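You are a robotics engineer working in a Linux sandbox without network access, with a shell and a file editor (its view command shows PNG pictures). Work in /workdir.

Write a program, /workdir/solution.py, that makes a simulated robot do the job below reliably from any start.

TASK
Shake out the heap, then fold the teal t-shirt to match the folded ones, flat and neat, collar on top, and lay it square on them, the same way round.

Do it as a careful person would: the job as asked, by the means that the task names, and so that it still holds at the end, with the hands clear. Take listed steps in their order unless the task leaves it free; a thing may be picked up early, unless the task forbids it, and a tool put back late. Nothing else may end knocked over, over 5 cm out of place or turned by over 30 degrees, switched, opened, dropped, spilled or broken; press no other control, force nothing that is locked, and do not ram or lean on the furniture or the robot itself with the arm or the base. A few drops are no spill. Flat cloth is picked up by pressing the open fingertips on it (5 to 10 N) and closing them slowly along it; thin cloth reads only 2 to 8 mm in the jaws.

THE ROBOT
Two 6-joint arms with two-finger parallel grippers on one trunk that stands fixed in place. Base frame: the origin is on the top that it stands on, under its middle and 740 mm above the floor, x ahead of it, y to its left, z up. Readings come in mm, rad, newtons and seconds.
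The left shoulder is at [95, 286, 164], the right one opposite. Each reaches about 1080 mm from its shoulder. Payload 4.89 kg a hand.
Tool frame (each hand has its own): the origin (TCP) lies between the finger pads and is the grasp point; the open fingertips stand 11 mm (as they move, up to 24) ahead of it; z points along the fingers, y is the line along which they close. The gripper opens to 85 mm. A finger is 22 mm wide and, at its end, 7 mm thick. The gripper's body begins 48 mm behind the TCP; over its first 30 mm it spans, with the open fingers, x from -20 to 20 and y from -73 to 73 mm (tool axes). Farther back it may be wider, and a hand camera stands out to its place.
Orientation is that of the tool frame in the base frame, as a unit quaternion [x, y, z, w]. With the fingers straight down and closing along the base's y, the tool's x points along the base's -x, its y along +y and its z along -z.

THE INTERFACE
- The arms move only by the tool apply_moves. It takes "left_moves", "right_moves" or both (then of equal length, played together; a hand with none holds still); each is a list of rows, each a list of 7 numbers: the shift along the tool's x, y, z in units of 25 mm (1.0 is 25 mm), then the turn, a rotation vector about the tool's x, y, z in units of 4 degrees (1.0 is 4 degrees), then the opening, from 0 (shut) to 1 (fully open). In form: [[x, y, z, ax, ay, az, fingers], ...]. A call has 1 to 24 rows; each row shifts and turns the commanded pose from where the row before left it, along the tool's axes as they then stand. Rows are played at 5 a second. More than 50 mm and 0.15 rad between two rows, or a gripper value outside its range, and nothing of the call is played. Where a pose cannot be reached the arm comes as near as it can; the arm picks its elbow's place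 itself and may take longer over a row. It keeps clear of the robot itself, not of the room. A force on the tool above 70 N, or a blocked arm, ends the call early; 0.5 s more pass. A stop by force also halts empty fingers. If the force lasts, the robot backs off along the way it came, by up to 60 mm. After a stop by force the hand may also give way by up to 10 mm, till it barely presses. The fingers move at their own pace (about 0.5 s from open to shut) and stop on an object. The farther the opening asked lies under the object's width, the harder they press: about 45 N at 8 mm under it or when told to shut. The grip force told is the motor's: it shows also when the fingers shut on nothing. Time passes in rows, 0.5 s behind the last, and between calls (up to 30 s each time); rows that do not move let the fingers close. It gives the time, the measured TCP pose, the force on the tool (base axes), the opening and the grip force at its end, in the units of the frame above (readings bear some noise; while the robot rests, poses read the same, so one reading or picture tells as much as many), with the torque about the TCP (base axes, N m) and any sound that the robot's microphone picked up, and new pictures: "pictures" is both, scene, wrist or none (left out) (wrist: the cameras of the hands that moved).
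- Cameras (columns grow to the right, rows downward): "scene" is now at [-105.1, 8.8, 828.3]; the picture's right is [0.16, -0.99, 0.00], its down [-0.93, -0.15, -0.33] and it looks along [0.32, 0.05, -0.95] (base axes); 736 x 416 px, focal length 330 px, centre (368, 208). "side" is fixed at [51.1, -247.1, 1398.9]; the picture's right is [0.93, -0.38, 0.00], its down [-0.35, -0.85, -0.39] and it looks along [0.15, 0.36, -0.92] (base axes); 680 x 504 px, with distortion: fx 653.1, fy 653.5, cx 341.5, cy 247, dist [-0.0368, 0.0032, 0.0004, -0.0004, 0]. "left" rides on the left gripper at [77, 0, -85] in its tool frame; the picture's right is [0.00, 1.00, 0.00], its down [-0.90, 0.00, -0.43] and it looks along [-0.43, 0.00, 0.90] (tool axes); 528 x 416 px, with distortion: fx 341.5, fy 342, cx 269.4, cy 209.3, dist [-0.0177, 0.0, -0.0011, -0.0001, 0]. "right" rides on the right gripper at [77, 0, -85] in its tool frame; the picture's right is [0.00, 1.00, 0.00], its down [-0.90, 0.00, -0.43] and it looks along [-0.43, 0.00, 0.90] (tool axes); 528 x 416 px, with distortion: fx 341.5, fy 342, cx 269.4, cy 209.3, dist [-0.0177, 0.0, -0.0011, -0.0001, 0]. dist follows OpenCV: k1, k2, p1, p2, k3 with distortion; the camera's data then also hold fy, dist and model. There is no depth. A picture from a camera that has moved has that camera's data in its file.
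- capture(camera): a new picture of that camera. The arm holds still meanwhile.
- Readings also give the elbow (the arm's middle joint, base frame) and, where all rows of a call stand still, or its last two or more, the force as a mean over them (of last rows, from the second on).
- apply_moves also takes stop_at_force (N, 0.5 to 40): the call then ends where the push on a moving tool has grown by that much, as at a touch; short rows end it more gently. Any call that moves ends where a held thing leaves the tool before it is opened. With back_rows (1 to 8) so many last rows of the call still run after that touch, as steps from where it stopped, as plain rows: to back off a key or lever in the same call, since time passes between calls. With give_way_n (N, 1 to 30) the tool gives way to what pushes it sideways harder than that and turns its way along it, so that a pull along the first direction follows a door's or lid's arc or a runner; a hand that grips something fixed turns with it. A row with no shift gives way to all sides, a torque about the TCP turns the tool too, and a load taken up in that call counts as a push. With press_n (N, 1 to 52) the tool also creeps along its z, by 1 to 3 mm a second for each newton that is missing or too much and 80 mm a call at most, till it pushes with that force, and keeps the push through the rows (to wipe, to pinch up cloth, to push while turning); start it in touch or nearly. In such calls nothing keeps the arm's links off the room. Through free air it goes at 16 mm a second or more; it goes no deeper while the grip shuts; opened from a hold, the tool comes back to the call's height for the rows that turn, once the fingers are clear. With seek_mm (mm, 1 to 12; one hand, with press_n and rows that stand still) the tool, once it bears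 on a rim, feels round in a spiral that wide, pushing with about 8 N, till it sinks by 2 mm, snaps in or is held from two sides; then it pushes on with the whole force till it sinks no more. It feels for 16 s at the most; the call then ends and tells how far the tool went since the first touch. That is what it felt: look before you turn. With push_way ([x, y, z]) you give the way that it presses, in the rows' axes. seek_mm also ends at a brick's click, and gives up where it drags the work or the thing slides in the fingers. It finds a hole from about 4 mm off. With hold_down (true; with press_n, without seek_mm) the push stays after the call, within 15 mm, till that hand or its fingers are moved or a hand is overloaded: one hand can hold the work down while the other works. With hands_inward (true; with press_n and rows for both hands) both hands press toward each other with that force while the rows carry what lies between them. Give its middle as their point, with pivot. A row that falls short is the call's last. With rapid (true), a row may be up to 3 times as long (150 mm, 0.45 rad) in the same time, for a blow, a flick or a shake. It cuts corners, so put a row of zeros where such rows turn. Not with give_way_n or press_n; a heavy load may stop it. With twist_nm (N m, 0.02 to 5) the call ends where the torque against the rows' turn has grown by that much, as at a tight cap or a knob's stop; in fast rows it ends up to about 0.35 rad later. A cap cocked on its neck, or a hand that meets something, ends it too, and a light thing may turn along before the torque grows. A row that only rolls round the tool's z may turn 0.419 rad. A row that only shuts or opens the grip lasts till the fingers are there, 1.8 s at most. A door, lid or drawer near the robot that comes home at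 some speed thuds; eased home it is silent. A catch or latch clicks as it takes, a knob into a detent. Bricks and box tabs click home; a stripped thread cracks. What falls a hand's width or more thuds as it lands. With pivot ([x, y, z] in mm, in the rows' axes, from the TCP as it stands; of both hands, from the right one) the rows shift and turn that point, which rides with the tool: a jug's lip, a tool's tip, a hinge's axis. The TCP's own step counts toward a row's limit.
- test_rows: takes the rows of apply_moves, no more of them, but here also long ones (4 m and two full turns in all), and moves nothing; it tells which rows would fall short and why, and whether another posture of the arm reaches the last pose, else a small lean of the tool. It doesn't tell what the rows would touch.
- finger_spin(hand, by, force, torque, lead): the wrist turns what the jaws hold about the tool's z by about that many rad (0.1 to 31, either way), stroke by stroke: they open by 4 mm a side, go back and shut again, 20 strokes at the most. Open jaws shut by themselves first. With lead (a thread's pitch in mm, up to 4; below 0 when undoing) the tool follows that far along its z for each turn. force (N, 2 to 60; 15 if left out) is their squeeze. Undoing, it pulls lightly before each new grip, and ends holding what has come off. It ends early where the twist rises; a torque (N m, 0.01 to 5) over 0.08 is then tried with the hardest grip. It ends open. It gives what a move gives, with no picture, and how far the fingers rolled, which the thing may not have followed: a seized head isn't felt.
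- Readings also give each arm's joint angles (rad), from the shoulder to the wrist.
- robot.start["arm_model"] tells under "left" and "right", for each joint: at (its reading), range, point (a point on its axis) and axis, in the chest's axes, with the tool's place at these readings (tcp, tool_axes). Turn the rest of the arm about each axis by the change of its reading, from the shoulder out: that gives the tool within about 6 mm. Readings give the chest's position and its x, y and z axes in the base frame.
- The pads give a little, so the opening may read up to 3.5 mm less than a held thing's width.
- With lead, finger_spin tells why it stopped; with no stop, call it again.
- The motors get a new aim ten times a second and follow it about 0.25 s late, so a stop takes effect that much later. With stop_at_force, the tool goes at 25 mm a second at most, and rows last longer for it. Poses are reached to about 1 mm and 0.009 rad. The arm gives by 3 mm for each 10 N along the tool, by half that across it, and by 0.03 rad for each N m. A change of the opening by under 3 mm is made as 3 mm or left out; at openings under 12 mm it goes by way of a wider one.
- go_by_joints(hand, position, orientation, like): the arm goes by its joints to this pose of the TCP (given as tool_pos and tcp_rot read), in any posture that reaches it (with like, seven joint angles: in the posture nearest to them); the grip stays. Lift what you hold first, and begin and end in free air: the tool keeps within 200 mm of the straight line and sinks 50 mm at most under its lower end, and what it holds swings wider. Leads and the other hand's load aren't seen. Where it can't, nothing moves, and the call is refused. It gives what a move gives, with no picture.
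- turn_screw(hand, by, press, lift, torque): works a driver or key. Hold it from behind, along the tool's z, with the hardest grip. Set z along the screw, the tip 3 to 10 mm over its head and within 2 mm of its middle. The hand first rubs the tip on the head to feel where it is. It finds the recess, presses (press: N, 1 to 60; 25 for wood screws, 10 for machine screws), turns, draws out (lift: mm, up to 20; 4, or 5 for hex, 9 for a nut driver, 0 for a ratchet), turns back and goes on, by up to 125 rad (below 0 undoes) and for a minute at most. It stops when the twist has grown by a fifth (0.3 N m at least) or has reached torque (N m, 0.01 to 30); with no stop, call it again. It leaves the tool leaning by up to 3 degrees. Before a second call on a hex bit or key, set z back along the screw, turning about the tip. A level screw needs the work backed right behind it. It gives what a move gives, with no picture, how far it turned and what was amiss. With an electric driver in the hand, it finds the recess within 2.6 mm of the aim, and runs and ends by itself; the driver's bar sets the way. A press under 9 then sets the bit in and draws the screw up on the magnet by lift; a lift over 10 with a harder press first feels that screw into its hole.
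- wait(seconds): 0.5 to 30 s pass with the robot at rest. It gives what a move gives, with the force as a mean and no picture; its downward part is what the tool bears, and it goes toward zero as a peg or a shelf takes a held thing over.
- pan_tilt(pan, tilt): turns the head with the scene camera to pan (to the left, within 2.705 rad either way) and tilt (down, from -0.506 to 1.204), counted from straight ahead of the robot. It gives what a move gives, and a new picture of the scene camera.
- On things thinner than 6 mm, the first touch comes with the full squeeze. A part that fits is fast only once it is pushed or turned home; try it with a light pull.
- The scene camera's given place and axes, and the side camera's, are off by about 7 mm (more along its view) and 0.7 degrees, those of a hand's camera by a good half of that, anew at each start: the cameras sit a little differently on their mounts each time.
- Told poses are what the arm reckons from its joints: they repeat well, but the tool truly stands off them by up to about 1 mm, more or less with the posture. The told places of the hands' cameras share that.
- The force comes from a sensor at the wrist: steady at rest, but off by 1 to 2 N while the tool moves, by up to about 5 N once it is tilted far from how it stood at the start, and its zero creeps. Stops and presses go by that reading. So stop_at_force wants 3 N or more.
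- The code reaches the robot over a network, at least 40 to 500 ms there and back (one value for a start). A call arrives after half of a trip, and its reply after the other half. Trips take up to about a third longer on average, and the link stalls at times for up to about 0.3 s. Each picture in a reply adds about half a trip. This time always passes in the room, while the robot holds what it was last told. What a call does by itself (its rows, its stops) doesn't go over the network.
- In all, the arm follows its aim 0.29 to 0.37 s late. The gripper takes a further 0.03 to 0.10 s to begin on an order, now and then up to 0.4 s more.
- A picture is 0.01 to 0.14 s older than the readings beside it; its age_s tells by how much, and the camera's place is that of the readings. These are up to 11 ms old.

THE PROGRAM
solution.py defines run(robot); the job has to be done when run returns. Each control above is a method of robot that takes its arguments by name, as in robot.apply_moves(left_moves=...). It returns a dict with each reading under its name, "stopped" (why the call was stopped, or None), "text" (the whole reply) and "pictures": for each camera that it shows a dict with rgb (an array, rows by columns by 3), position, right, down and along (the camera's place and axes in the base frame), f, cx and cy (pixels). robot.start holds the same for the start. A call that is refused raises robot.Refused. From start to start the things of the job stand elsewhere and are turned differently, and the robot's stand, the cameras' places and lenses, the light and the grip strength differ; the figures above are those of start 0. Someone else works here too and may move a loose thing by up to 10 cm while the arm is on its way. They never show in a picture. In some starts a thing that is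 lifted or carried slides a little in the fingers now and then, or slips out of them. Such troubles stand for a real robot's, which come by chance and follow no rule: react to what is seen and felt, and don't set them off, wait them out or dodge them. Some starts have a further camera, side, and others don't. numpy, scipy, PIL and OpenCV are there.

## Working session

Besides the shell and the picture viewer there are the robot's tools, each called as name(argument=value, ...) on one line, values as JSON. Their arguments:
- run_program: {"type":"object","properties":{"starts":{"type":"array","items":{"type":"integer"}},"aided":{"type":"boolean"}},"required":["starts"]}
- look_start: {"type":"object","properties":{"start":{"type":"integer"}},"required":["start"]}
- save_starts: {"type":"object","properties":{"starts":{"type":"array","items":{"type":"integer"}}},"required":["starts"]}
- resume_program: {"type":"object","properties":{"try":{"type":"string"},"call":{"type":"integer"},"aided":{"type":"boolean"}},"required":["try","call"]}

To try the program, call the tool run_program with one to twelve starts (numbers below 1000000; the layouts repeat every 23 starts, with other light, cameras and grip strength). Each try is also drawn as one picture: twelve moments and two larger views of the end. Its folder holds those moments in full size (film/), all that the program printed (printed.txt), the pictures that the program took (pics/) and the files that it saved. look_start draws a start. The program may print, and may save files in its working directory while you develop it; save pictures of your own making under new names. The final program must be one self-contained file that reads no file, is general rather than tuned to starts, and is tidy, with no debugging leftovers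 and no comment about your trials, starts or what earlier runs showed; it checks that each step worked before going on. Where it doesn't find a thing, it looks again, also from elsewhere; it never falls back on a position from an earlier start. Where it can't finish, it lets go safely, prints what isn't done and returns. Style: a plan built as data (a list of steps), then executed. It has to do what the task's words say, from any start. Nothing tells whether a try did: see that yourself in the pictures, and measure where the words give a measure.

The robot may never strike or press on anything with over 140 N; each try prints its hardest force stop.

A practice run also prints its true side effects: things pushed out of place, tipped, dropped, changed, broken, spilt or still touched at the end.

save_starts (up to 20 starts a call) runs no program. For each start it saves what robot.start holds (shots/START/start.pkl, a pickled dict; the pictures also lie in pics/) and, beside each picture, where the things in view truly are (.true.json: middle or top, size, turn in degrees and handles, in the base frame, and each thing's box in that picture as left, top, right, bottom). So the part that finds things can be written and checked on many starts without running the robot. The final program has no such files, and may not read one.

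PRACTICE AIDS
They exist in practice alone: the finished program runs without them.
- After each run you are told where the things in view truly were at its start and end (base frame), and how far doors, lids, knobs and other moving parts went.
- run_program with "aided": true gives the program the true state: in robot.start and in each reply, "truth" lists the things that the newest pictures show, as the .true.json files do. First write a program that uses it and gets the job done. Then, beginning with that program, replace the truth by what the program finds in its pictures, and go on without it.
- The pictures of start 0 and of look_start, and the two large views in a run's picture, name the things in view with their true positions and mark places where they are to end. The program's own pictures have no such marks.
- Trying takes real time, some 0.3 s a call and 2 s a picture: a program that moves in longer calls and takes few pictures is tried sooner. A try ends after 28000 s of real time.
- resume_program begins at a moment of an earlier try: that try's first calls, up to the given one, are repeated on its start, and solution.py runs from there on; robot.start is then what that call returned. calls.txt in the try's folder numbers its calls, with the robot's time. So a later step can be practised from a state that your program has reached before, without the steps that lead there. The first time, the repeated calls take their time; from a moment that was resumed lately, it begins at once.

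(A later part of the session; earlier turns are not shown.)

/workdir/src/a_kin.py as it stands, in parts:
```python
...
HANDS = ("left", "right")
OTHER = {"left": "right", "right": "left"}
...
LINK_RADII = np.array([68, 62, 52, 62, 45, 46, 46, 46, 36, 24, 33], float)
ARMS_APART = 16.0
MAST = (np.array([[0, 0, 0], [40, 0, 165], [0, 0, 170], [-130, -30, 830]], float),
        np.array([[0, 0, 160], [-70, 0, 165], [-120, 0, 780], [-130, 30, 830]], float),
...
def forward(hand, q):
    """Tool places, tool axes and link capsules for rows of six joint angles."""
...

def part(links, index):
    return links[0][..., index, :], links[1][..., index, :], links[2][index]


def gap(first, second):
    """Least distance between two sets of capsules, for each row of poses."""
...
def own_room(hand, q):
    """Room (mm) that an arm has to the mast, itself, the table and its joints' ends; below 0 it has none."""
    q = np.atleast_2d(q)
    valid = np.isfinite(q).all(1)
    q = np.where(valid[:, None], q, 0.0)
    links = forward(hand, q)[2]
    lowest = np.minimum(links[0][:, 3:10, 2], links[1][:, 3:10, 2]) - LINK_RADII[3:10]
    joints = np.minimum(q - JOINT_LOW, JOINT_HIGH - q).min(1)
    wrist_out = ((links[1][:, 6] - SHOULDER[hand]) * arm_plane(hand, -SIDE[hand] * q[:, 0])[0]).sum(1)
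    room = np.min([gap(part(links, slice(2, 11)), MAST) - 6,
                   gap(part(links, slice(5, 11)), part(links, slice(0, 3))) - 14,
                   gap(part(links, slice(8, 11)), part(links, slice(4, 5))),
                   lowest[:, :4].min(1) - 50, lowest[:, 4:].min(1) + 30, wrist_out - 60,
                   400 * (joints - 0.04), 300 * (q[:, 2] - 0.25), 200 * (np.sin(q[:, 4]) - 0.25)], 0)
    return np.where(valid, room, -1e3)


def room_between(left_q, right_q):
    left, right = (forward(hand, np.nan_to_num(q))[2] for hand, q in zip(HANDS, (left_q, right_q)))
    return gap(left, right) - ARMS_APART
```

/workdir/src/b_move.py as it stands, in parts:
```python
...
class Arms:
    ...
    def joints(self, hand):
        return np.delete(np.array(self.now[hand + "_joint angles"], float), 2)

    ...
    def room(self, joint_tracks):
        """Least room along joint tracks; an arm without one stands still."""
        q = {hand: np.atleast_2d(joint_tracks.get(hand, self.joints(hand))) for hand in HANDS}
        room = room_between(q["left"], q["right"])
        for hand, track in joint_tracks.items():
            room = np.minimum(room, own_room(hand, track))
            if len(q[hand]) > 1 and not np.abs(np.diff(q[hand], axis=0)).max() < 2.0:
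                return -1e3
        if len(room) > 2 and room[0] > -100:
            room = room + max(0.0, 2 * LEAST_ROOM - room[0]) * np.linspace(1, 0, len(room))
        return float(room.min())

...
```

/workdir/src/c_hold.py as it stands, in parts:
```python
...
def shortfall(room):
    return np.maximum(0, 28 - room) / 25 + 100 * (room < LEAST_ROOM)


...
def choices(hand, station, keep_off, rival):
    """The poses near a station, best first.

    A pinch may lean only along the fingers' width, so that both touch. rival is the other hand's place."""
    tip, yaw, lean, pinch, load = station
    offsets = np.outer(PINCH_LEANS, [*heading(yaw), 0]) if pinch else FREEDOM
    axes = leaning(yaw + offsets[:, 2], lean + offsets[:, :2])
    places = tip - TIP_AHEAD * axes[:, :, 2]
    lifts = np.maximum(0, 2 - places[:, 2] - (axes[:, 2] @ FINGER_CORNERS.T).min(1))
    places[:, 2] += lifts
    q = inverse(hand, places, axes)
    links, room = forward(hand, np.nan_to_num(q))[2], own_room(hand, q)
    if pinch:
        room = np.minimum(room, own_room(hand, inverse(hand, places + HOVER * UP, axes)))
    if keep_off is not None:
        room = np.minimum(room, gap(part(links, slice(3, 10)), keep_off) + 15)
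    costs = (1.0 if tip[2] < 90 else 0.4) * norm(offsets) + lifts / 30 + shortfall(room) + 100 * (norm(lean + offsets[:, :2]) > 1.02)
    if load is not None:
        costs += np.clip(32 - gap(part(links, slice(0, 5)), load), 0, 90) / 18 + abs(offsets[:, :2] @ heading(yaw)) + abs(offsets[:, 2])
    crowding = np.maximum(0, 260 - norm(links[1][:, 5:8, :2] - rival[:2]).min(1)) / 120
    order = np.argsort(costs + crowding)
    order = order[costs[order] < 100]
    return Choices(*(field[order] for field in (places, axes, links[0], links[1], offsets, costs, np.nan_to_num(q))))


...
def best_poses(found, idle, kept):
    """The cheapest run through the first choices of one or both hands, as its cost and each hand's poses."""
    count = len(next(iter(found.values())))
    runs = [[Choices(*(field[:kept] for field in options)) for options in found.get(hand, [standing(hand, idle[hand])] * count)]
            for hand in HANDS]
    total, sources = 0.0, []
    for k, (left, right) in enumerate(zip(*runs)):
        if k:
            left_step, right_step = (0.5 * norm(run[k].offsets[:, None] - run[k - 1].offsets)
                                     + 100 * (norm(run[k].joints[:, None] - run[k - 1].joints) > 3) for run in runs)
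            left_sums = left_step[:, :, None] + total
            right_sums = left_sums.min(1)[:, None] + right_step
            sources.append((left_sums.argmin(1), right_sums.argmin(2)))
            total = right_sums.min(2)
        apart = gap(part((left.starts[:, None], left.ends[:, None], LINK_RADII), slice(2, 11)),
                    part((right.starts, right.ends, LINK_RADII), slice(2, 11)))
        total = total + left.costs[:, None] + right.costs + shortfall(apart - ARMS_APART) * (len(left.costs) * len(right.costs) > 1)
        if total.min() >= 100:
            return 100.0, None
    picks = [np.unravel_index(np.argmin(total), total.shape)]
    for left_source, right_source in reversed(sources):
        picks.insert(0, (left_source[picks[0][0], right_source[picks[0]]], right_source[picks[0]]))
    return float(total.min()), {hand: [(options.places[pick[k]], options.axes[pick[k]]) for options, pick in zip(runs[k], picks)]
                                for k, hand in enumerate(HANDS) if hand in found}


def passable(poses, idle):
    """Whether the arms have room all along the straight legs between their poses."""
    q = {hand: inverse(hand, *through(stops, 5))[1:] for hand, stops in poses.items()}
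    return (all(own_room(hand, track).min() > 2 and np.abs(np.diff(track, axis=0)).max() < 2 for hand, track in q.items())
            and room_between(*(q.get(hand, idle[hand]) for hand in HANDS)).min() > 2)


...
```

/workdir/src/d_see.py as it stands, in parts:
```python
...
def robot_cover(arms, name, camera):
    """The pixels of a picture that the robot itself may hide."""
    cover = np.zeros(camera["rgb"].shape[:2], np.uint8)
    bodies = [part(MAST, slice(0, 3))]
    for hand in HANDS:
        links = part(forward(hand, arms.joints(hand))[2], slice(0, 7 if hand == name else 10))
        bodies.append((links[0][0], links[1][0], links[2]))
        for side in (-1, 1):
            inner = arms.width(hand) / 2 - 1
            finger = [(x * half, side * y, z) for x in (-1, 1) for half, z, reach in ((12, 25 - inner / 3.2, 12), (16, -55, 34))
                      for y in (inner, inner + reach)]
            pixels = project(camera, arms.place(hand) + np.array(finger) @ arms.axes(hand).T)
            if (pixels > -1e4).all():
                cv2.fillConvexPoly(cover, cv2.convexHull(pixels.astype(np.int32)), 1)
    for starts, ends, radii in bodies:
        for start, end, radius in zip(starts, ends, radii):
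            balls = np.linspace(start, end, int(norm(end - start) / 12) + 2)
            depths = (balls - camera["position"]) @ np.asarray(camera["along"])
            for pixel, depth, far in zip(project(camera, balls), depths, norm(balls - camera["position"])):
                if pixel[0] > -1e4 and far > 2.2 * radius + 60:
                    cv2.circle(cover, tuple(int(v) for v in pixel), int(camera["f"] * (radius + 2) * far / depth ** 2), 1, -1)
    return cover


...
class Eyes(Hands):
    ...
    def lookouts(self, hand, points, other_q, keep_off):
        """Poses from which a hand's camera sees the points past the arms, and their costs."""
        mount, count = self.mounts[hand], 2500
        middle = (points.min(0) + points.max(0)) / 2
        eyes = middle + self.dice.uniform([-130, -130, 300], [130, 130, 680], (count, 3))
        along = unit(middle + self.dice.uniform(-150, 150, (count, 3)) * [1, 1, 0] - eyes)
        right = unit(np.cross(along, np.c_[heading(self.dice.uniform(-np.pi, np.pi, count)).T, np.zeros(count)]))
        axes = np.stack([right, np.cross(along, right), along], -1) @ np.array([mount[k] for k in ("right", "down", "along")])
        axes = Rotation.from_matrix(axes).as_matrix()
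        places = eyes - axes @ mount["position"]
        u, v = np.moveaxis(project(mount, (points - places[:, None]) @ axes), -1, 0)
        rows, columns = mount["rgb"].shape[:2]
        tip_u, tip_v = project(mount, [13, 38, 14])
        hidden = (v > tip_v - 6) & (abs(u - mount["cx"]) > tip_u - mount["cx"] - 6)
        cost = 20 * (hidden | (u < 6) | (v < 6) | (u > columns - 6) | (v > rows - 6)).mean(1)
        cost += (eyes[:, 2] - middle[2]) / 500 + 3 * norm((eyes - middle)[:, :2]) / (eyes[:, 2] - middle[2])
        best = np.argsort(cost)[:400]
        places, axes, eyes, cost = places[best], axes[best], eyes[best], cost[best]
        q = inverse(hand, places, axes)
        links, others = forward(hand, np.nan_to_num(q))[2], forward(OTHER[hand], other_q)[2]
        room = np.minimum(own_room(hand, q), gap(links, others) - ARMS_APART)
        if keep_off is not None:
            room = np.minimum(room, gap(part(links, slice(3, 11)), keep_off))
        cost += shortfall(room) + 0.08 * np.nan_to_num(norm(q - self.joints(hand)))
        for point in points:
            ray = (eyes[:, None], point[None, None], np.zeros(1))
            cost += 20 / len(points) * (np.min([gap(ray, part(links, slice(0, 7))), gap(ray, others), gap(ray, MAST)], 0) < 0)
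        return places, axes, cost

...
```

View /workdir/dev/a.png

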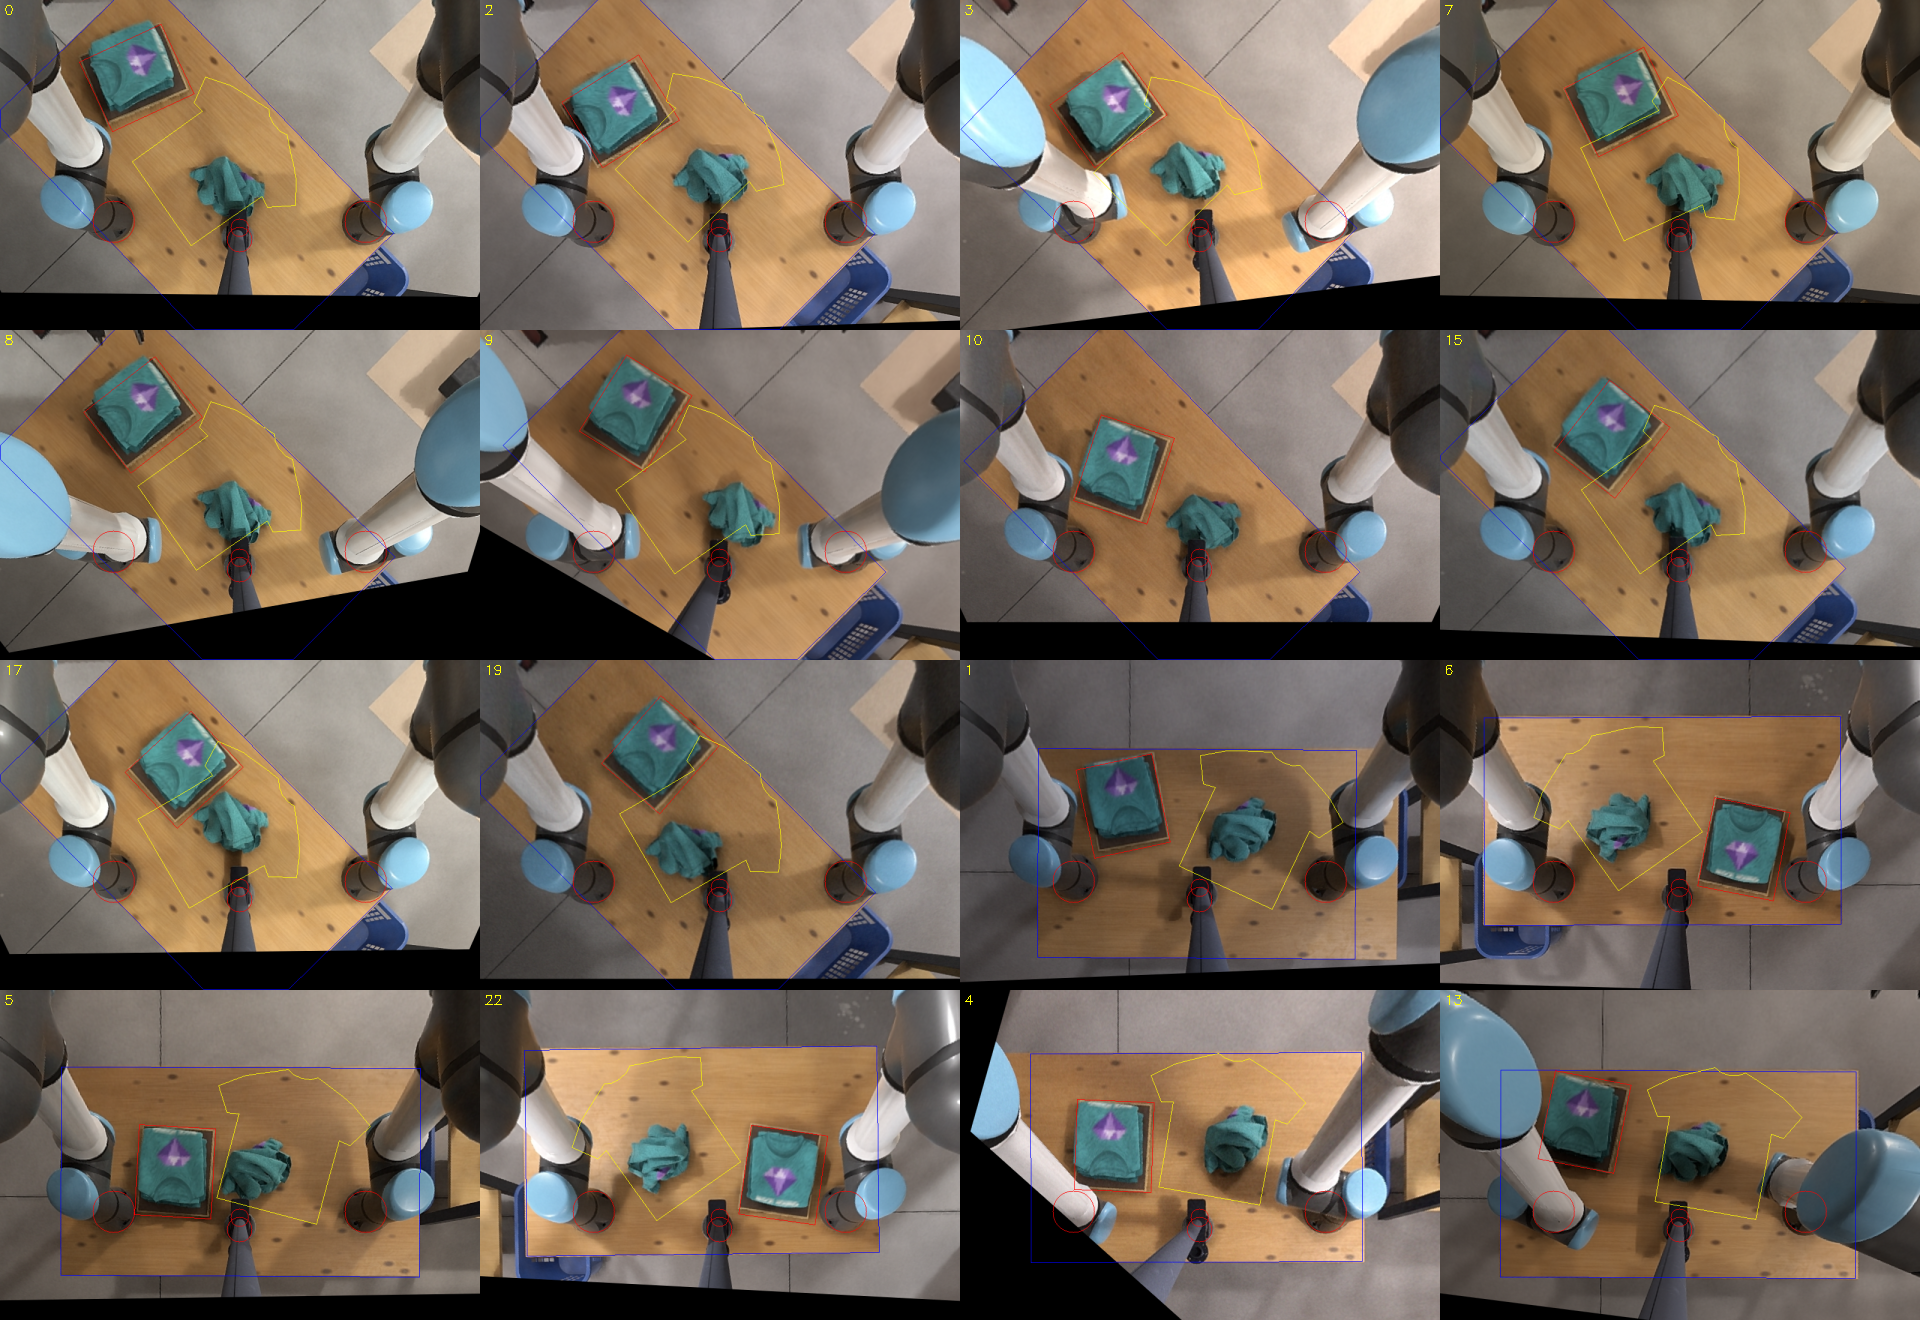

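```bash
cd /workdir; for d in runs/022_*; do grep '^#' $d/log.txt | tail -1 | cut -c1-50; done; grep -v truth runs/022_start133/log.txt | cut -c1-190 | sed -n 1,150p
```

```text
#238 t=615.0 real=4282 cpu=39  travel | l [510, 19
#173 t=545.6 real=3159 cpu=48  travel | l [510, 19
#199 t=535.0 real=4256 cpu=44  travel | l [510, 19
#177 t=520.2 real=4060 cpu=33  travel | l [511, 19
#211 t=603.8 real=3931 cpu=46  travel | l [510, 19
#218 t=528.2 real=3174 cpu=34  travel | l [510, 19
#219 t=574.7 real=3943 cpu=38  travel | l [510, 18
#205 t=506.9 real=2370 cpu=74  travel | l [511, 19
#200 t=554.3 real=3526 cpu=35  travel | l [509, 18
#187 t=526.2 real=3341 cpu=51  travel | l [513, 19
#231 t=595.5 real=4316 cpu=34  travel | l [509, 18
#199 t=559.4 real=4156 cpu=33  travel | l [510, 18
#1 t=2.4 real=2 cpu=1  travel<survey | l [229, 770, 308] F[-0.2, 0.5, 0.1] w85.3 | r [230, -769, 309] F[0.5, 1.0, -0.2] w85.3
#2 t=3.6 real=4 cpu=1  head_view<survey
#3 t=6.0 real=7 cpu=1  travel<look<measure_pile<survey | l [379, 432, 441] F[0.0, 0.5, -0.6] w85.3 | r [500, -470, 278] F[0.1, 0.0, 0.3] w85.3
#4 t=6.0 real=7 cpu=1 left look<measure_pile<survey
     measure_pile ([312.0, 467.0], np.float64(20.4))
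     choose_lane (array([300., -20.]), 0)
     choose_bed (array([318., -14.]), 0)
     choose_trail (array([330.,  -8.]), 90)
#5 t=25.0 real=99 cpu=17  travel<look<see<lift_heap | l [500, 469, 278] F[0.2, 0.1, 0.0] w85.3 | r [250, 45, 335] F[0.5, 0.8, 1.1] w85.3
#6 t=25.0 real=100 cpu=18 right look<see<lift_heap
#7 t=27.6 real=106 cpu=18  travel<approach<lift_heap | l [230, 770, 308] F[0.3, 0.4, 0.0] w85.3 | r [244, -37, 74] F[0.3, 0.3, 0.4] w42.5
#8 t=28.7 real=114 cpu=18  approach<lift_heap | r [245, -35, 35] F[0.8, 0.9, 3.2] w42.5
#9 t=30.9 real=137 cpu=18  grip<lift_heap | r [245, -36, 34] F[-0.2, 1.3, 2.0] w7.9
#10 t=33.2 real=166 cpu=18  lay_line<lift_heap | r [330, -273, 589] F[-0.6, 0.1, -1.3] w7.6
#11 t=36.4 real=196 cpu=18  shake<lay_line<lift_heap | r [330, -273, 589] F[0.5, 0.7, -0.1] w7.6
#12 t=39.8 real=233 cpu=18  put<lay_line<lift_heap | r [328, 226, 25] F[0.4, 0.0, 1.5] w7.9
#13 t=41.0 real=244 cpu=18  grip<put<lay_line<lift_heap | r [329, 226, 25] F[0.4, 0.5, 0.9] w33.8
#14 t=42.2 real=253 cpu=18  put<lay_line<lift_heap | r [330, 252, 90] F[0.9, 0.2, -0.1] w33.8
#15 t=46.1 real=259 cpu=18  travel<look<see<hang_by_tip | l [303, -16, 373] F[0.5, 0.6, 0.4] w85.3 | r [499, -470, 280] F[0.5, 0.8, 0.2] w85.3
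#16 t=46.1 real=260 cpu=18 left look<see<hang_by_tip
#17 t=50.4 real=263 cpu=18  travel<approach<pinch<hang_by_tip | l [232, 771, 310] F[0.1, 0.6, -0.5] w85.3 | r [382, -81, 43] F[0.7, -0.1, 0.9] w42.1
#18 t=51.4 real=268 cpu=19  approach<pinch<hang_by_tip | r [381, -83, 6] F[-0.8, -0.7, 6.0] w42.1
#19 t=54.8 real=300 cpu=19  squeeze<pinch<hang_by_tip | r [381, -83, 7] F[-0.1, 2.4, 7.6] w4.0
#20 t=57.2 real=325 cpu=19  lay_line<hang_by_tip | r [332, -272, 588] F[0.0, 0.7, 0.0] w4.0
#21 t=60.4 real=352 cpu=19  shake<lay_line<hang_by_tip | r [332, -272, 588] F[-0.5, 0.6, 0.0] w4.0
#22 t=63.8 real=386 cpu=19  put<lay_line<hang_by_tip | r [330, 228, 26] F[0.1, -0.6, 0.5] w4.0
#23 t=64.9 real=396 cpu=19  grip<put<lay_line<hang_by_tip | r [330, 228, 25] F[0.4, -0.3, 0.5] w33.8
#24 t=66.1 real=403 cpu=19  put<lay_line<hang_by_tip | r [330, 253, 90] F[0.4, -0.1, 0.4] w33.8
#25 t=68.5 real=405 cpu=19  travel<look<see<spread_out | l [501, 471, 279] F[0.2, 1.0, 0.0] w85.3 | r [345, -3, 322] F[-0.5, 1.7, 0.3] w85.3
#26 t=68.5 real=406 cpu=19 right look<see<spread_out
     find_neck [258.   2.] misfit 3.0 expected False area 61
     find_hem [252. 105.] misfit 16.0 half 170
     plan_lift ([[354.0, 260.0], [329.0, -153.0]], (None, True))
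#27 t=71.7 real=409 cpu=19  travel<approach<pinch<take<spread_once<spread_out | l [354, 260, 43] F[0.2, 0.7, -0.5] w42.1 | r [329, -153, 43] F[0.9, 0.8, 0.4] w42.1
#28 t=72.7 real=414 cpu=19  approach<pinch<take<spread_once<spread_out | l [354, 259, 6] F[-0.2, -0.1, 8.0] w42.5 | r [329, -153, 3] F[0.4, 1.1, 1.7] w42.1
#29 t=80.4 real=510 cpu=19  squeeze<pinch<take<spread_once<spread_out | l [354, 259, 7] F[0.6, -0.8, 6.8] w4.3 | r [329, -152, 4] F[1.0, 2.5, 6.6] w4.0
#30 t=83.2 real=543 cpu=19  hang<spread_once<spread_out | l [430, 179, 517] F[0.5, -0.1, -0.7] w3.6 | r [433, -215, 517] F[0.0, 1.3, -0.6] w4.0
#31 t=86.8 real=581 cpu=19  hang<spread_once<spread_out | l [429, 236, 520] F[0.0, -2.3, -0.4] w3.6 | r [431, -273, 519] F[0.5, 3.0, 0.2] w4.0 STOP stopped in row 7 (left hand): the force on
#32 t=90.0 real=616 cpu=19  shake<hang<spread_once<spread_out | l [431, 226, 519] F[0.5, -0.7, -0.9] w3.6 | r [431, -264, 519] F[0.6, 1.9, 0.4] w4.0
     hang 254
#33 t=92.5 real=637 cpu=19  lay<spread_once<spread_out | l [630, 226, 520] F[-0.1, -0.6, -0.8] w3.6 | r [630, -266, 519] F[0.1, 2.2, 0.3] w4.0
#34 t=96.3 real=673 cpu=19  put<lay<spread_once<spread_out | l [136, 211, 20] F[0.0, -0.1, 0.9] w3.6 | r [135, -250, 20] F[1.6, 0.1, 0.8] w4.0
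#35 t=97.5 real=684 cpu=19  grip<put<lay<spread_once<spread_out | l [136, 210, 20] F[0.2, -0.1, 0.8] w34.6 | r [135, -249, 20] F[1.6, -0.3, 0.8] w33.8
#36 t=98.8 real=694 cpu=19  put<lay<spread_once<spread_out | l [110, 209, 85] F[0.4, 0.4, 0.3] w34.6 | r [110, -250, 86] F[1.2, -0.2, 0.5] w33.8
#37 t=101.5 real=697 cpu=20  travel<look<see<spread_out | l [313, 18, 518] F[-1.1, -0.1, -1.3] w85.3 | r [499, -471, 280] F[0.1, 0.9, 0.8] w85.0
#38 t=101.5 real=698 cpu=20 left look<see<spread_out
     find_neck [236. 203.] misfit 3.1 expected False area 72
     find_hem [311. 132.] misfit 11.0 half 162
     plan_lift ([[159.0, 231.0], [363.0, -28.0]], (None, True))
#39 t=104.6 real=702 cpu=20  travel<approach<pinch<take<spread_once<spread_out | l [160, 232, 46] F[0.6, 0.0, 0.5] w42.5 | r [364, -27, 43] F[0.0, 0.2, 1.0] w42.1
#40 t=105.6 real=707 cpu=20  approach<pinch<take<spread_once<spread_out | l [159, 230, 6] F[-0.3, 1.4, 1.9] w42.5 | r [363, -28, 3] F[0.7, 0.5, 1.3] w42.1
#41 t=109.6 real=748 cpu=20  squeeze<pinch<take<spread_once<spread_out | l [159, 230, 7] F[1.5, -0.6, 6.3] w4.7 | r [363, -28, 4] F[-1.3, -1.0, 5.8] w2.5
#42 t=112.8 real=783 cpu=20  hang<spread_once<spread_out | l [431, 134, 517] F[0.3, -0.3, -1.1] w4.3 | r [428, -175, 517] F[-0.2, 1.9, -1.3] w2.5
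#43 t=114.3 real=796 cpu=20  hang<spread_once<spread_out | l [431, 145, 517] F[0.2, -2.3, -0.9] w4.3 | r [428, -185, 518] F[0.3, 3.4, -0.1] w2.5 STOP stopped in row 2 (right hand): the force
#44 t=117.5 real=825 cpu=20  shake<hang<spread_once<spread_out | l [431, 134, 517] F[0.2, 0.1, -0.8] w4.3 | r [429, -175, 517] F[0.9, 1.0, 0.0] w2.5
     hang 165
#45 t=119.6 real=844 cpu=20  lay<spread_once<spread_out | l [540, 137, 520] F[0.0, -1.0, -0.8] w4.3 | r [541, -176, 520] F[0.1, 1.8, 0.3] w2.5
#46 t=123.3 real=883 cpu=20  put<lay<spread_once<spread_out | l [139, 110, 21] F[0.2, 0.5, 0.7] w4.3 | r [139, -151, 20] F[-0.1, 0.4, 1.2] w2.5
#47 t=129.1 real=919 cpu=20  grip<put<lay<spread_once<spread_out | l [139, 110, 21] F[0.3, 0.9, -0.4] w34.6 | r [139, -151, 20] F[0.0, 0.1, 1.0] w34.6
#48 t=130.4 real=927 cpu=20  put<lay<spread_once<spread_out | l [115, 111, 85] F[0.2, 0.4, -0.9] w34.6 | r [115, -149, 85] F[0.4, 0.4, 0.1] w34.6
#49 t=133.3 real=933 cpu=21  travel<look<see<spread_out | l [500, 469, 279] F[-0.1, 0.5, -0.3] w85.3 | r [322, -74, 507] F[-0.3, 1.5, 0.5] w85.0
#50 t=133.3 real=934 cpu=21 right look<see<spread_out
     find_neck [64. 79.] misfit 3.4 expected False area 110
     find_hem [392.   6.] misfit 2.9 half 162
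     plan_lift ([[360.0, -142.0], [382.0, 157.0]], (['left'], True))
#51 t=136.9 real=938 cpu=21  travel<approach<pinch<take<spread_once<spread_out | l [362, -142, 41] F[0.0, 0.8, 0.1] w42.5 | r [228, -770, 309] F[0.6, 0.2, 0.4] w85.0
#52 t=137.9 real=942 cpu=21  approach<pinch<take<spread_once<spread_out | l [359, -143, 3] F[0.4, 0.9, 1.8] w42.5
#53 t=145.3 real=997 cpu=21  squeeze<pinch<take<spread_once<spread_out | l [359, -143, 5] F[-1.0, 1.6, 7.0] w3.6
#54 t=148.7 real=1025 cpu=21  take<spread_once<spread_out | l [212, 170, 126] F[0.2, 0.8, 0.0] w3.2
#55 t=152.5 real=1050 cpu=21  travel<approach<pinch<take<spread_once<spread_out | r [381, 157, 42] F[0.6, 0.9, 1.0] w42.1
#56 t=153.5 real=1056 cpu=21  approach<pinch<take<spread_once<spread_out | r [381, 157, 3] F[0.2, 0.6, 0.5] w42.1
#57 t=157.1 real=1083 cpu=21  squeeze<pinch<take<spread_once<spread_out | r [381, 157, 4] F[-0.8, 1.6, 5.2] w4.0
#58 t=161.4 real=1120 cpu=21  hang<spread_once<spread_out | l [432, 124, 520] F[-0.5, 1.3, -0.6] w3.2 | r [428, -163, 517] F[0.1, 1.1, -1.1] w3.6
#59 t=163.4 real=1132 cpu=21  hang<spread_once<spread_out | l [431, 148, 520] F[0.5, -1.5, -1.1] w3.2 | r [428, -187, 517] F[-0.6, 2.9, -0.9] w3.6 STOP stopped in row 3 (left hand): the forc
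#60 t=166.6 real=1153 cpu=21  shake<hang<spread_once<spread_out | l [431, 137, 519] F[0.8, 0.0, -0.6] w3.2 | r [429, -177, 517] F[-0.5, 1.3, -0.5] w3.6
     hang 168
#61 t=168.7 real=1167 cpu=22  lay<spread_once<spread_out | l [540, 140, 520] F[-0.3, 0.3, -0.7] w3.2 | r [540, -180, 520] F[-0.5, 1.4, -0.3] w3.6
#62 t=172.3 real=1197 cpu=22  put<lay<spread_once<spread_out | l [142, 112, 19] F[0.0, 0.1, 0.8] w3.2 | r [140, -149, 19] F[0.6, 0.0, 0.2] w3.6
#63 t=173.6 real=1206 cpu=22  grip<put<lay<spread_once<spread_out | l [142, 112, 19] F[0.1, 0.3, 0.2] w33.8 | r [141, -149, 19] F[0.5, -0.2, -0.1] w33.5
#64 t=174.9 real=1213 cpu=22  put<lay<spread_once<spread_out | l [115, 110, 85] F[0.1, 0.5, -0.7] w34.6 | r [115, -150, 85] F[0.0, 0.6, 0.6] w33.5
#65 t=178.0 real=1219 cpu=22  travel<look<see<spread_out | l [500, 470, 279] F[-0.2, 0.1, -0.3] w85.3 | r [314, 21, 459] F[0.5, -0.8, 0.7] w85.3
#66 t=178.0 real=1219 cpu=22 right look<see<spread_out
     find_neck [506. -49.] misfit 0.7 expected [511. -20.] area 142
     find_neck [506. -49.] misfit 0.7 expected [511. -20.] area 142
     plan_lift ([[478.0, 87.0], [453.0, -174.0]], (None, True))
#67 t=180.7 real=1222 cpu=22  travel<approach<pinch<take<lay_flat | l [476, 87, 42] F[-0.5, 0.2, -0.6] w42.1 | r [452, -174, 44] F[0.0, 0.4, 1.1] w42.1
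#68 t=181.7 real=1225 cpu=22  approach<pinch<take<lay_flat | l [477, 87, 3] F[1.0, 0.8, 1.7] w42.1 | r [454, -174, 3] F[-0.2, 0.4, 1.6] w42.1
#69 t=189.7 real=1292 cpu=22  squeeze<pinch<take<lay_flat | l [478, 87, 4] F[-1.3, 1.2, 7.5] w2.9 | r [454, -173, 4] F[-0.7, -0.1, 6.4] w3.2
#70 t=192.3 real=1312 cpu=22  hang<lay_flat | l [276, 107, 517] F[-0.3, 0.4, -0.1] w2.9 | r [277, -136, 516] F[-0.1, 0.8, -0.3] w3.2
#71 t=194.5 real=1328 cpu=22  hang<lay_flat | l [276, 136, 518] F[-0.4, -2.2, -0.4] w2.9 | r [277, -164, 518] F[-0.1, 2.6, -0.2] w3.2 STOP stopped in row 4 (right hand): the force on the too
#72 t=197.7 real=1354 cpu=22  shake<hang<lay_flat | l [277, 126, 518] F[0.1, 0.3, -1.2] w2.9 | r [278, -154, 518] F[0.5, 0.9, 0.1] w3.2
     hang 150
#73 t=200.1 real=1371 cpu=22  lay<lay_flat | l [47, 130, 465] F[0.6, -0.2, -1.1] w2.9 | r [47, -158, 465] F[0.9, 1.2, 0.2] w3.2
#74 t=203.7 real=1400 cpu=22  put<lay<lay_flat | l [492, 132, 14] F[-1.3, -0.5, -0.7] w2.9 | r [491, -160, 13] F[-1.0, 1.9, 1.7] w3.2
#75 t=205.1 real=1409 cpu=22  grip<put<lay<lay_flat | l [492, 132, 14] F[-1.3, 0.5, -0.9] w33.5 | r [491, -160, 13] F[-1.2, 0.9, 1.8] w34.6
#76 t=206.3 real=1415 cpu=22  put<lay<lay_flat | l [517, 130, 79] F[-1.2, 0.7, -1.9] w33.5 | r [517, -159, 79] F[-1.2, 1.6, 0.3] w34.6
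#77 t=208.6 real=1418 cpu=23  travel<look<see<check_flat | l [353, -16, 545] F[-0.4, 0.5, -0.8] w85.3 | r [500, -470, 278] F[0.6, 0.9, 0.2] w85.0
#78 t=208.6 real=1420 cpu=23 left look<see<check_flat
     flatness [4.931, 2.641, 9.706, 0.021, 0.0, 224.733]
#79 t=212.8 real=1424 cpu=23  travel<approach<pinch<fold<fold_side | l [464, -213, 42] F[-0.4, 0.1, -0.6] w41.8 | r [104, -171, 43] F[0.2, 0.6, 0.9] w42.5
#80 t=214.0 real=1429 cpu=23  approach<pinch<fold<fold_side | l [467, -213, 3] F[-0.2, 0.7, 0.6] w41.8 | r [105, -169, 4] F[-0.6, 1.1, 2.4] w42.5
#81 t=221.0 real=1494 cpu=23  squeeze<pinch<fold<fold_side | l [468, -194, 5] F[0.8, -1.8, 7.4] w4.3 | r [105, -151, 5] F[-0.1, -0.6, 6.2] w3.2
#82 t=223.7 real=1523 cpu=23  put<fold<fold_side | l [468, -49, 13] F[0.0, 0.0, -1.3] w4.3 | r [105, -93, 17] F[0.0, -0.2, 3.3] w3.2
#83 t=229.5 real=1565 cpu=23  grip<put<fold<fold_side | l [469, -50, 14] F[-0.2, 1.0, 1.4] w34.6 | r [105, -93, 17] F[0.5, -0.3, 4.8] w34.6
#84 t=230.7 real=1575 cpu=23  put<fold<fold_side | l [468, -26, 80] F[-0.4, 0.2, -1.3] w34.6 | r [106, -68, 80] F[-0.5, -0.1, 2.0] w34.6
#85 t=234.0 real=1579 cpu=23  travel<look<see<fold_side | l [329, 47, 554] F[1.1, 0.7, -0.5] w85.3 | r [498, -471, 279] F[0.6, 0.5, 0.7] w85.0
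#86 t=234.0 real=1580 cpu=23 left look<see<fold_side
#87 t=237.6 real=1584 cpu=24  travel<approach<pinch<fold<fold_side | l [95, 147, 43] F[0.7, 0.6, -0.1] w41.8 | r [425, 238, 39] F[0.2, 0.0, 0.7] w42.5
#88 t=238.6 real=1588 cpu=24  approach<pinch<fold<fold_side | l [96, 151, 4] F[0.3, 0.6, -0.4] w41.8 | r [426, 239, 4] F[0.3, 0.9, 0.7] w42.5
#89 t=245.5 real=1656 cpu=24  squeeze<pinch<fold<fold_side | l [97, 132, 4] F[0.8, 0.2, 6.6] w3.2 | r [426, 221, 4] F[0.3, 0.5, 7.3] w3.6
#90 t=248.9 real=1691 cpu=24  put<fold<fold_side | l [98, 54, 16] F[-0.3, 1.1, 0.2] w3.2 | r [433, -19, 14] F[0.1, 1.9, 0.2] w3.6
#91 t=250.1 real=1704 cpu=24  grip<put<fold<fold_side | l [98, 54, 16] F[-0.3, 1.3, 1.8] w34.6 | r [433, -19, 14] F[-1.0, 2.5, 1.6] w34.6
#92 t=251.3 real=1713 cpu=24  put<fold<fold_side | l [100, 29, 81] F[-0.1, 0.7, -0.5] w33.8 | r [433, -44, 80] F[-0.2, 1.7, -0.1] w34.6
#93 t=253.7 real=1721 cpu=24  travel<look<see<fold_side | l [308, 31, 523] F[0.7, 0.2, 0.0] w85.3 | r [499, -470, 277] F[0.6, 0.1, 0.0] w85.0
#94 t=253.7 real=1722 cpu=24 left look<see<fold_side
     fit_box [303. -14.] 1 size [461. 217.] out 9 in -17
#95 t=257.4 real=1727 cpu=25  travel<approach<pinch<fold<fold_half | l [76, 66, 46] F[-0.3, 0.0, -0.8] w42.1 | r [84, -100, 44] F[0.2, 0.9, 1.2] w42.1
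#96 t=258.5 real=1733 cpu=25  approach<pinch<fold<fold_half | l [76, 65, 7] F[-0.4, 0.9, 3.3] w42.1 | r [84, -97, 5] F[1.3, 1.3, 6.5] w42.5
#97 t=265.5 real=1813 cpu=25  squeeze<pinch<fold<fold_half | l [95, 65, 8] F[-1.6, -0.3, 6.1] w4.0 | r [101, -97, 6] F[-1.6, 0.6, 7.1] w4.0
#98 t=270.1 real=1858 cpu=25  put<fold<fold_half | l [530, 69, 21] F[-1.1, -0.1, -1.0] w3.6 | r [535, -95, 25] F[-1.1, 2.0, 2.1] w3.6
#99 t=271.3 real=1868 cpu=25  grip<put<fold<fold_half | l [530, 69, 21] F[-0.9, 0.1, -1.1] w33.5 | r [534, -94, 25] F[-0.9, 2.0, 1.9] w33.5
#100 t=272.4 real=1878 cpu=25  put<fold<fold_half | l [556, 70, 91] F[-1.0, 0.7, -1.8] w33.5 | r [559, -92, 91] F[-1.0, 1.9, 1.3] w33.5
#101 t=274.9 real=1882 cpu=25  travel<look<measure_pile<stack | l [359, 468, 530] F[0.0, 0.6, -0.6] w85.3 | r [499, -470, 278] F[0.2, 1.3, 0.6] w85.3
#102 t=274.9 real=1883 cpu=25 left look<measure_pile<stack
     measure_pile ([307.0, 469.0], np.float64(19.9))
#103 t=278.0 real=1886 cpu=25  travel<look<see<stack | l [500, 471, 278] F[0.8, 0.6, -0.3] w85.3 | r [367, 7, 288] F[0.3, -0.6, 1.8] w85.3
#104 t=278.0 real=1887 cpu=25 right look<see<stack
#105 t=280.1 real=1888 cpu=26  travel<look<see<stack | l [501, 470, 278] F[0.3, 0.8, -0.8] w85.3 | r [497, 85, 350] F[0.8, 0.1, -0.3] w85.3
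#106 t=280.1 real=1889 cpu=26 right look<see<stack
     fit_box [431. -15.] 1 size [228. 223.] out 7 in -8
#107 t=283.3 real=1892 cpu=26  travel<approach<pinch<stack | l [325, 64, 51] F[0.8, 0.5, -0.4] w41.8 | r [329, -96, 50] F[0.9, 0.4, 0.4] w42.1
#108 t=284.3 real=1897 cpu=26  approach<pinch<stack | l [325, 64, 12] F[0.8, 0.5, -0.2] w41.8 | r [328, -97, 13] F[0.9, 0.5, 1.1] w42.1
#109 t=291.2 real=1978 cpu=26  squeeze<pinch<stack | l [346, 63, 12] F[-0.8, -0.1, 6.8] w6.5 | r [347, -96, 12] F[-0.3, 0.7, 7.3] w5.0
#110 t=296.9 real=2038 cpu=26  stack | l [298, 549, 333] F[0.4, 0.0, -0.7] w6.5 | r [354, 400, 331] F[-0.1, 1.4, -0.2] w5.0
#111 t=299.9 real=2069 cpu=26  stack | l [173, 504, 300] F[-0.1, -0.9, -1.3] w5.0 | r [225, 355, 300] F[-1.7, 3.8, -0.4] w5.0
#112 t=303.6 real=2117 cpu=26  put<stack | l [375, 579, 67] F[-1.5, 0.0, 0.8] w5.8 | r [430, 430, 70] F[-1.4, 0.6, 2.6] w5.0
#113 t=304.7 real=2131 cpu=26  grip<put<stack | l [375, 579, 66] F[-0.9, 0.1, -2.0] w34.6 | r [431, 430, 69] F[-0.8, 1.1, 0.5] w33.8
#114 t=305.9 real=2142 cpu=26  put<stack | l [401, 588, 133] F[-1.1, 0.6, -1.6] w34.6 | r [456, 437, 132] F[-0.3, 1.6, 0.1] w33.8
#115 t=309.4 real=2145 cpu=26  travel<look<neatness<check_stack | l [353, 452, 577] F[0.3, 0.7, -1.1] w85.3 | r [500, -470, 275] F[0.4, 0.7, 0.4] w85.0
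#116 t=309.4 real=2146 cpu=26 left look<neatness<check_stack
     fit_box [306. 471.] 17 size [237. 219.] out 15 in -17
     neatness [-118.36, 15.54, -0.09, 10.19, 15.45]
!! check it on the pile: the shirt does not lie neatly on the pile
#117 t=311.6 real=2148 cpu=27  travel<approach<lift_heap | l [357, 466, 124] F[0.1, 0.1, -0.5] w41.8 | r [231, -770, 311] F[-0.1, 0.3, 0.4] w85.0
#118 t=312.6 real=2151 cpu=27  approach<lift_heap | l [356, 467, 85] F[0.5, 0.6, -0.8] w41.8
#119 t=313.9 real=2157 cpu=27  grip<lift_heap | l [356, 467, 84] F[0.6, 0.4, -0.3] w0.0
#120 t=315.6 real=2169 cpu=27  shift<lift_heap | l [356, 467, 73] F[1.0, 0.6, -0.2] w42.1
#121 t=316.8 real=2179 cpu=27  grip<lift_heap | l [356, 467, 73] F[0.6, 0.6, -0.2] w0.0
#122 t=318.4 real=2195 cpu=27  shift<lift_heap | l [356, 467, 62] F[-0.1, 0.9, 0.8] w41.8
#123 t=320.6 real=2221 cpu=27  grip<lift_heap | l [356, 466, 62] F[0.3, 0.6, -0.1] w1.4
```

```bash
cd /workdir; export OMP_NUM_THREADS=1; python3 - <<'EOF'
import re
def sub(f, a, b, n=1):
    s = open(f).read(); assert s.count(a) >= 1, (f, a); open(f, 'w').write(s.replace(a, b) if n == 0 else s.replace(a, b, n))
A='src/a_kin.py'; C='src/c_hold.py'; I='src/i_ways.py'; G='src/g_site.py'
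sub(A, "ARMS_APART = 16.0\n", "WARY_RADII = LINK_RADII + 8 + 30 * np.isin(np.arange(11), (1, 2))\n")
sub(A, """def room_between(left_q, right_q):
    left, right = (forward(hand, np.nan_to_num(q))[2] for hand, q in zip(HANDS, (left_q, right_q)))
    return gap(left, right) - ARMS_APART
""", """def room_between(first, second):
    \"\"\"Room (mm) between the links of the two arms, less the margin that the robot keeps.\"\"\"
    return gap((*first[:2], WARY_RADII), (*second[:2], WARY_RADII))


def links_at(hand, q):
    return forward(hand, np.nan_to_num(q))[2]
""")
sub(A, "    links = forward(hand, q)[2]\n    lowest", "    links = links_at(hand, q)\n    lowest")
s=open(A).read(); blk='''def links_at(hand, q):
    return forward(hand, np.nan_to_num(q))[2]
'''
s=s.replace("\n\n"+blk,""); s=s.replace("def part(links, index):", blk+"\n\ndef part(links, index):"); open(A,'w').write(s)
sub('src/b_move.py', 'room = room_between(q["left"], q["right"])', 'room = room_between(*(links_at(hand, q[hand]) for hand in HANDS))')
sub(C, "links, room = forward(hand, np.nan_to_num(q))[2], own_room(hand, q)", "links, room = links_at(hand, q), own_room(hand, q)")
sub(C, """        apart = gap(part((left.starts[:, None], left.ends[:, None], LINK_RADII), slice(2, 11)),
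                    part((right.starts, right.ends, LINK_RADII), slice(2, 11)))
        total = total + left.costs[:, None] + right.costs + shortfall(apart - ARMS_APART) * (len(left.costs) * len(right.costs) > 1)
""", """        apart = room_between((left.starts[:, None], left.ends[:, None]), (right.starts, right.ends))
        total = total + left.costs[:, None] + right.costs + shortfall(apart) * (len(left.costs) * len(right.costs) > 1)
""")
sub(C, "room_between(*(q.get(hand, idle[hand]) for hand in HANDS)).min() > 2", "room_between(*(links_at(hand, q.get(hand, idle[hand])) for hand in HANDS)).min() > 2")
D='src/d_see.py'
sub(D, "links, others = forward(hand, np.nan_to_num(q))[2], forward(OTHER[hand], other_q)[2]", "links, others = links_at(hand, q), links_at(OTHER[hand], other_q)")
sub(D, "gap(links, others) - ARMS_APART", "room_between(links, others)")
sub(D, "part(forward(hand, arms.joints(hand))[2], ", "part(links_at(hand, arms.joints(hand)), ")
EOF
grep -n "ARMS_APART" src/*; cat /tmp/q23.py | head -40; grep -h "STOP.*meet" runs/022_*/log.txt | cut -c1-330
```

```text
exec(open('/workdir/dev/lib.py').read())
import re
for f in sorted(glob.glob('/workdir/runs/0[12]*_start*/log.txt')):
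    seen=set()
    for l in open(f):
        m=re.search(r'SHORT (\w+) hand ?\(row \d+: ([^;]*);.* Q (\[.*?\]) (\[.*?\])',l)
        if not m: continue
        ql,qr=np.array(eval(m[3])),np.array(eval(m[4])); key=(m[2],tuple(np.round(np.r_[ql,qr]*4)))
        if key in seen: continue
        seen.add(key)
        L,R=forward('left',ql)[2],forward('right',qr)[2]
        G=np.array([[gap(part(L,slice(i,i+1)),part(R,slice(j,j+1)))[0] for j in range(11)] for i in range(11)])
        o=np.dstack(np.unravel_index(np.argsort(G,None)[:3],G.shape))[0]
        print(f[14:26],m[1],m[2][-22:],[(int(i),int(j),round(G[i,j])) for i,j in o],own_room('left',ql).round(),own_room('right',qr).round())
```

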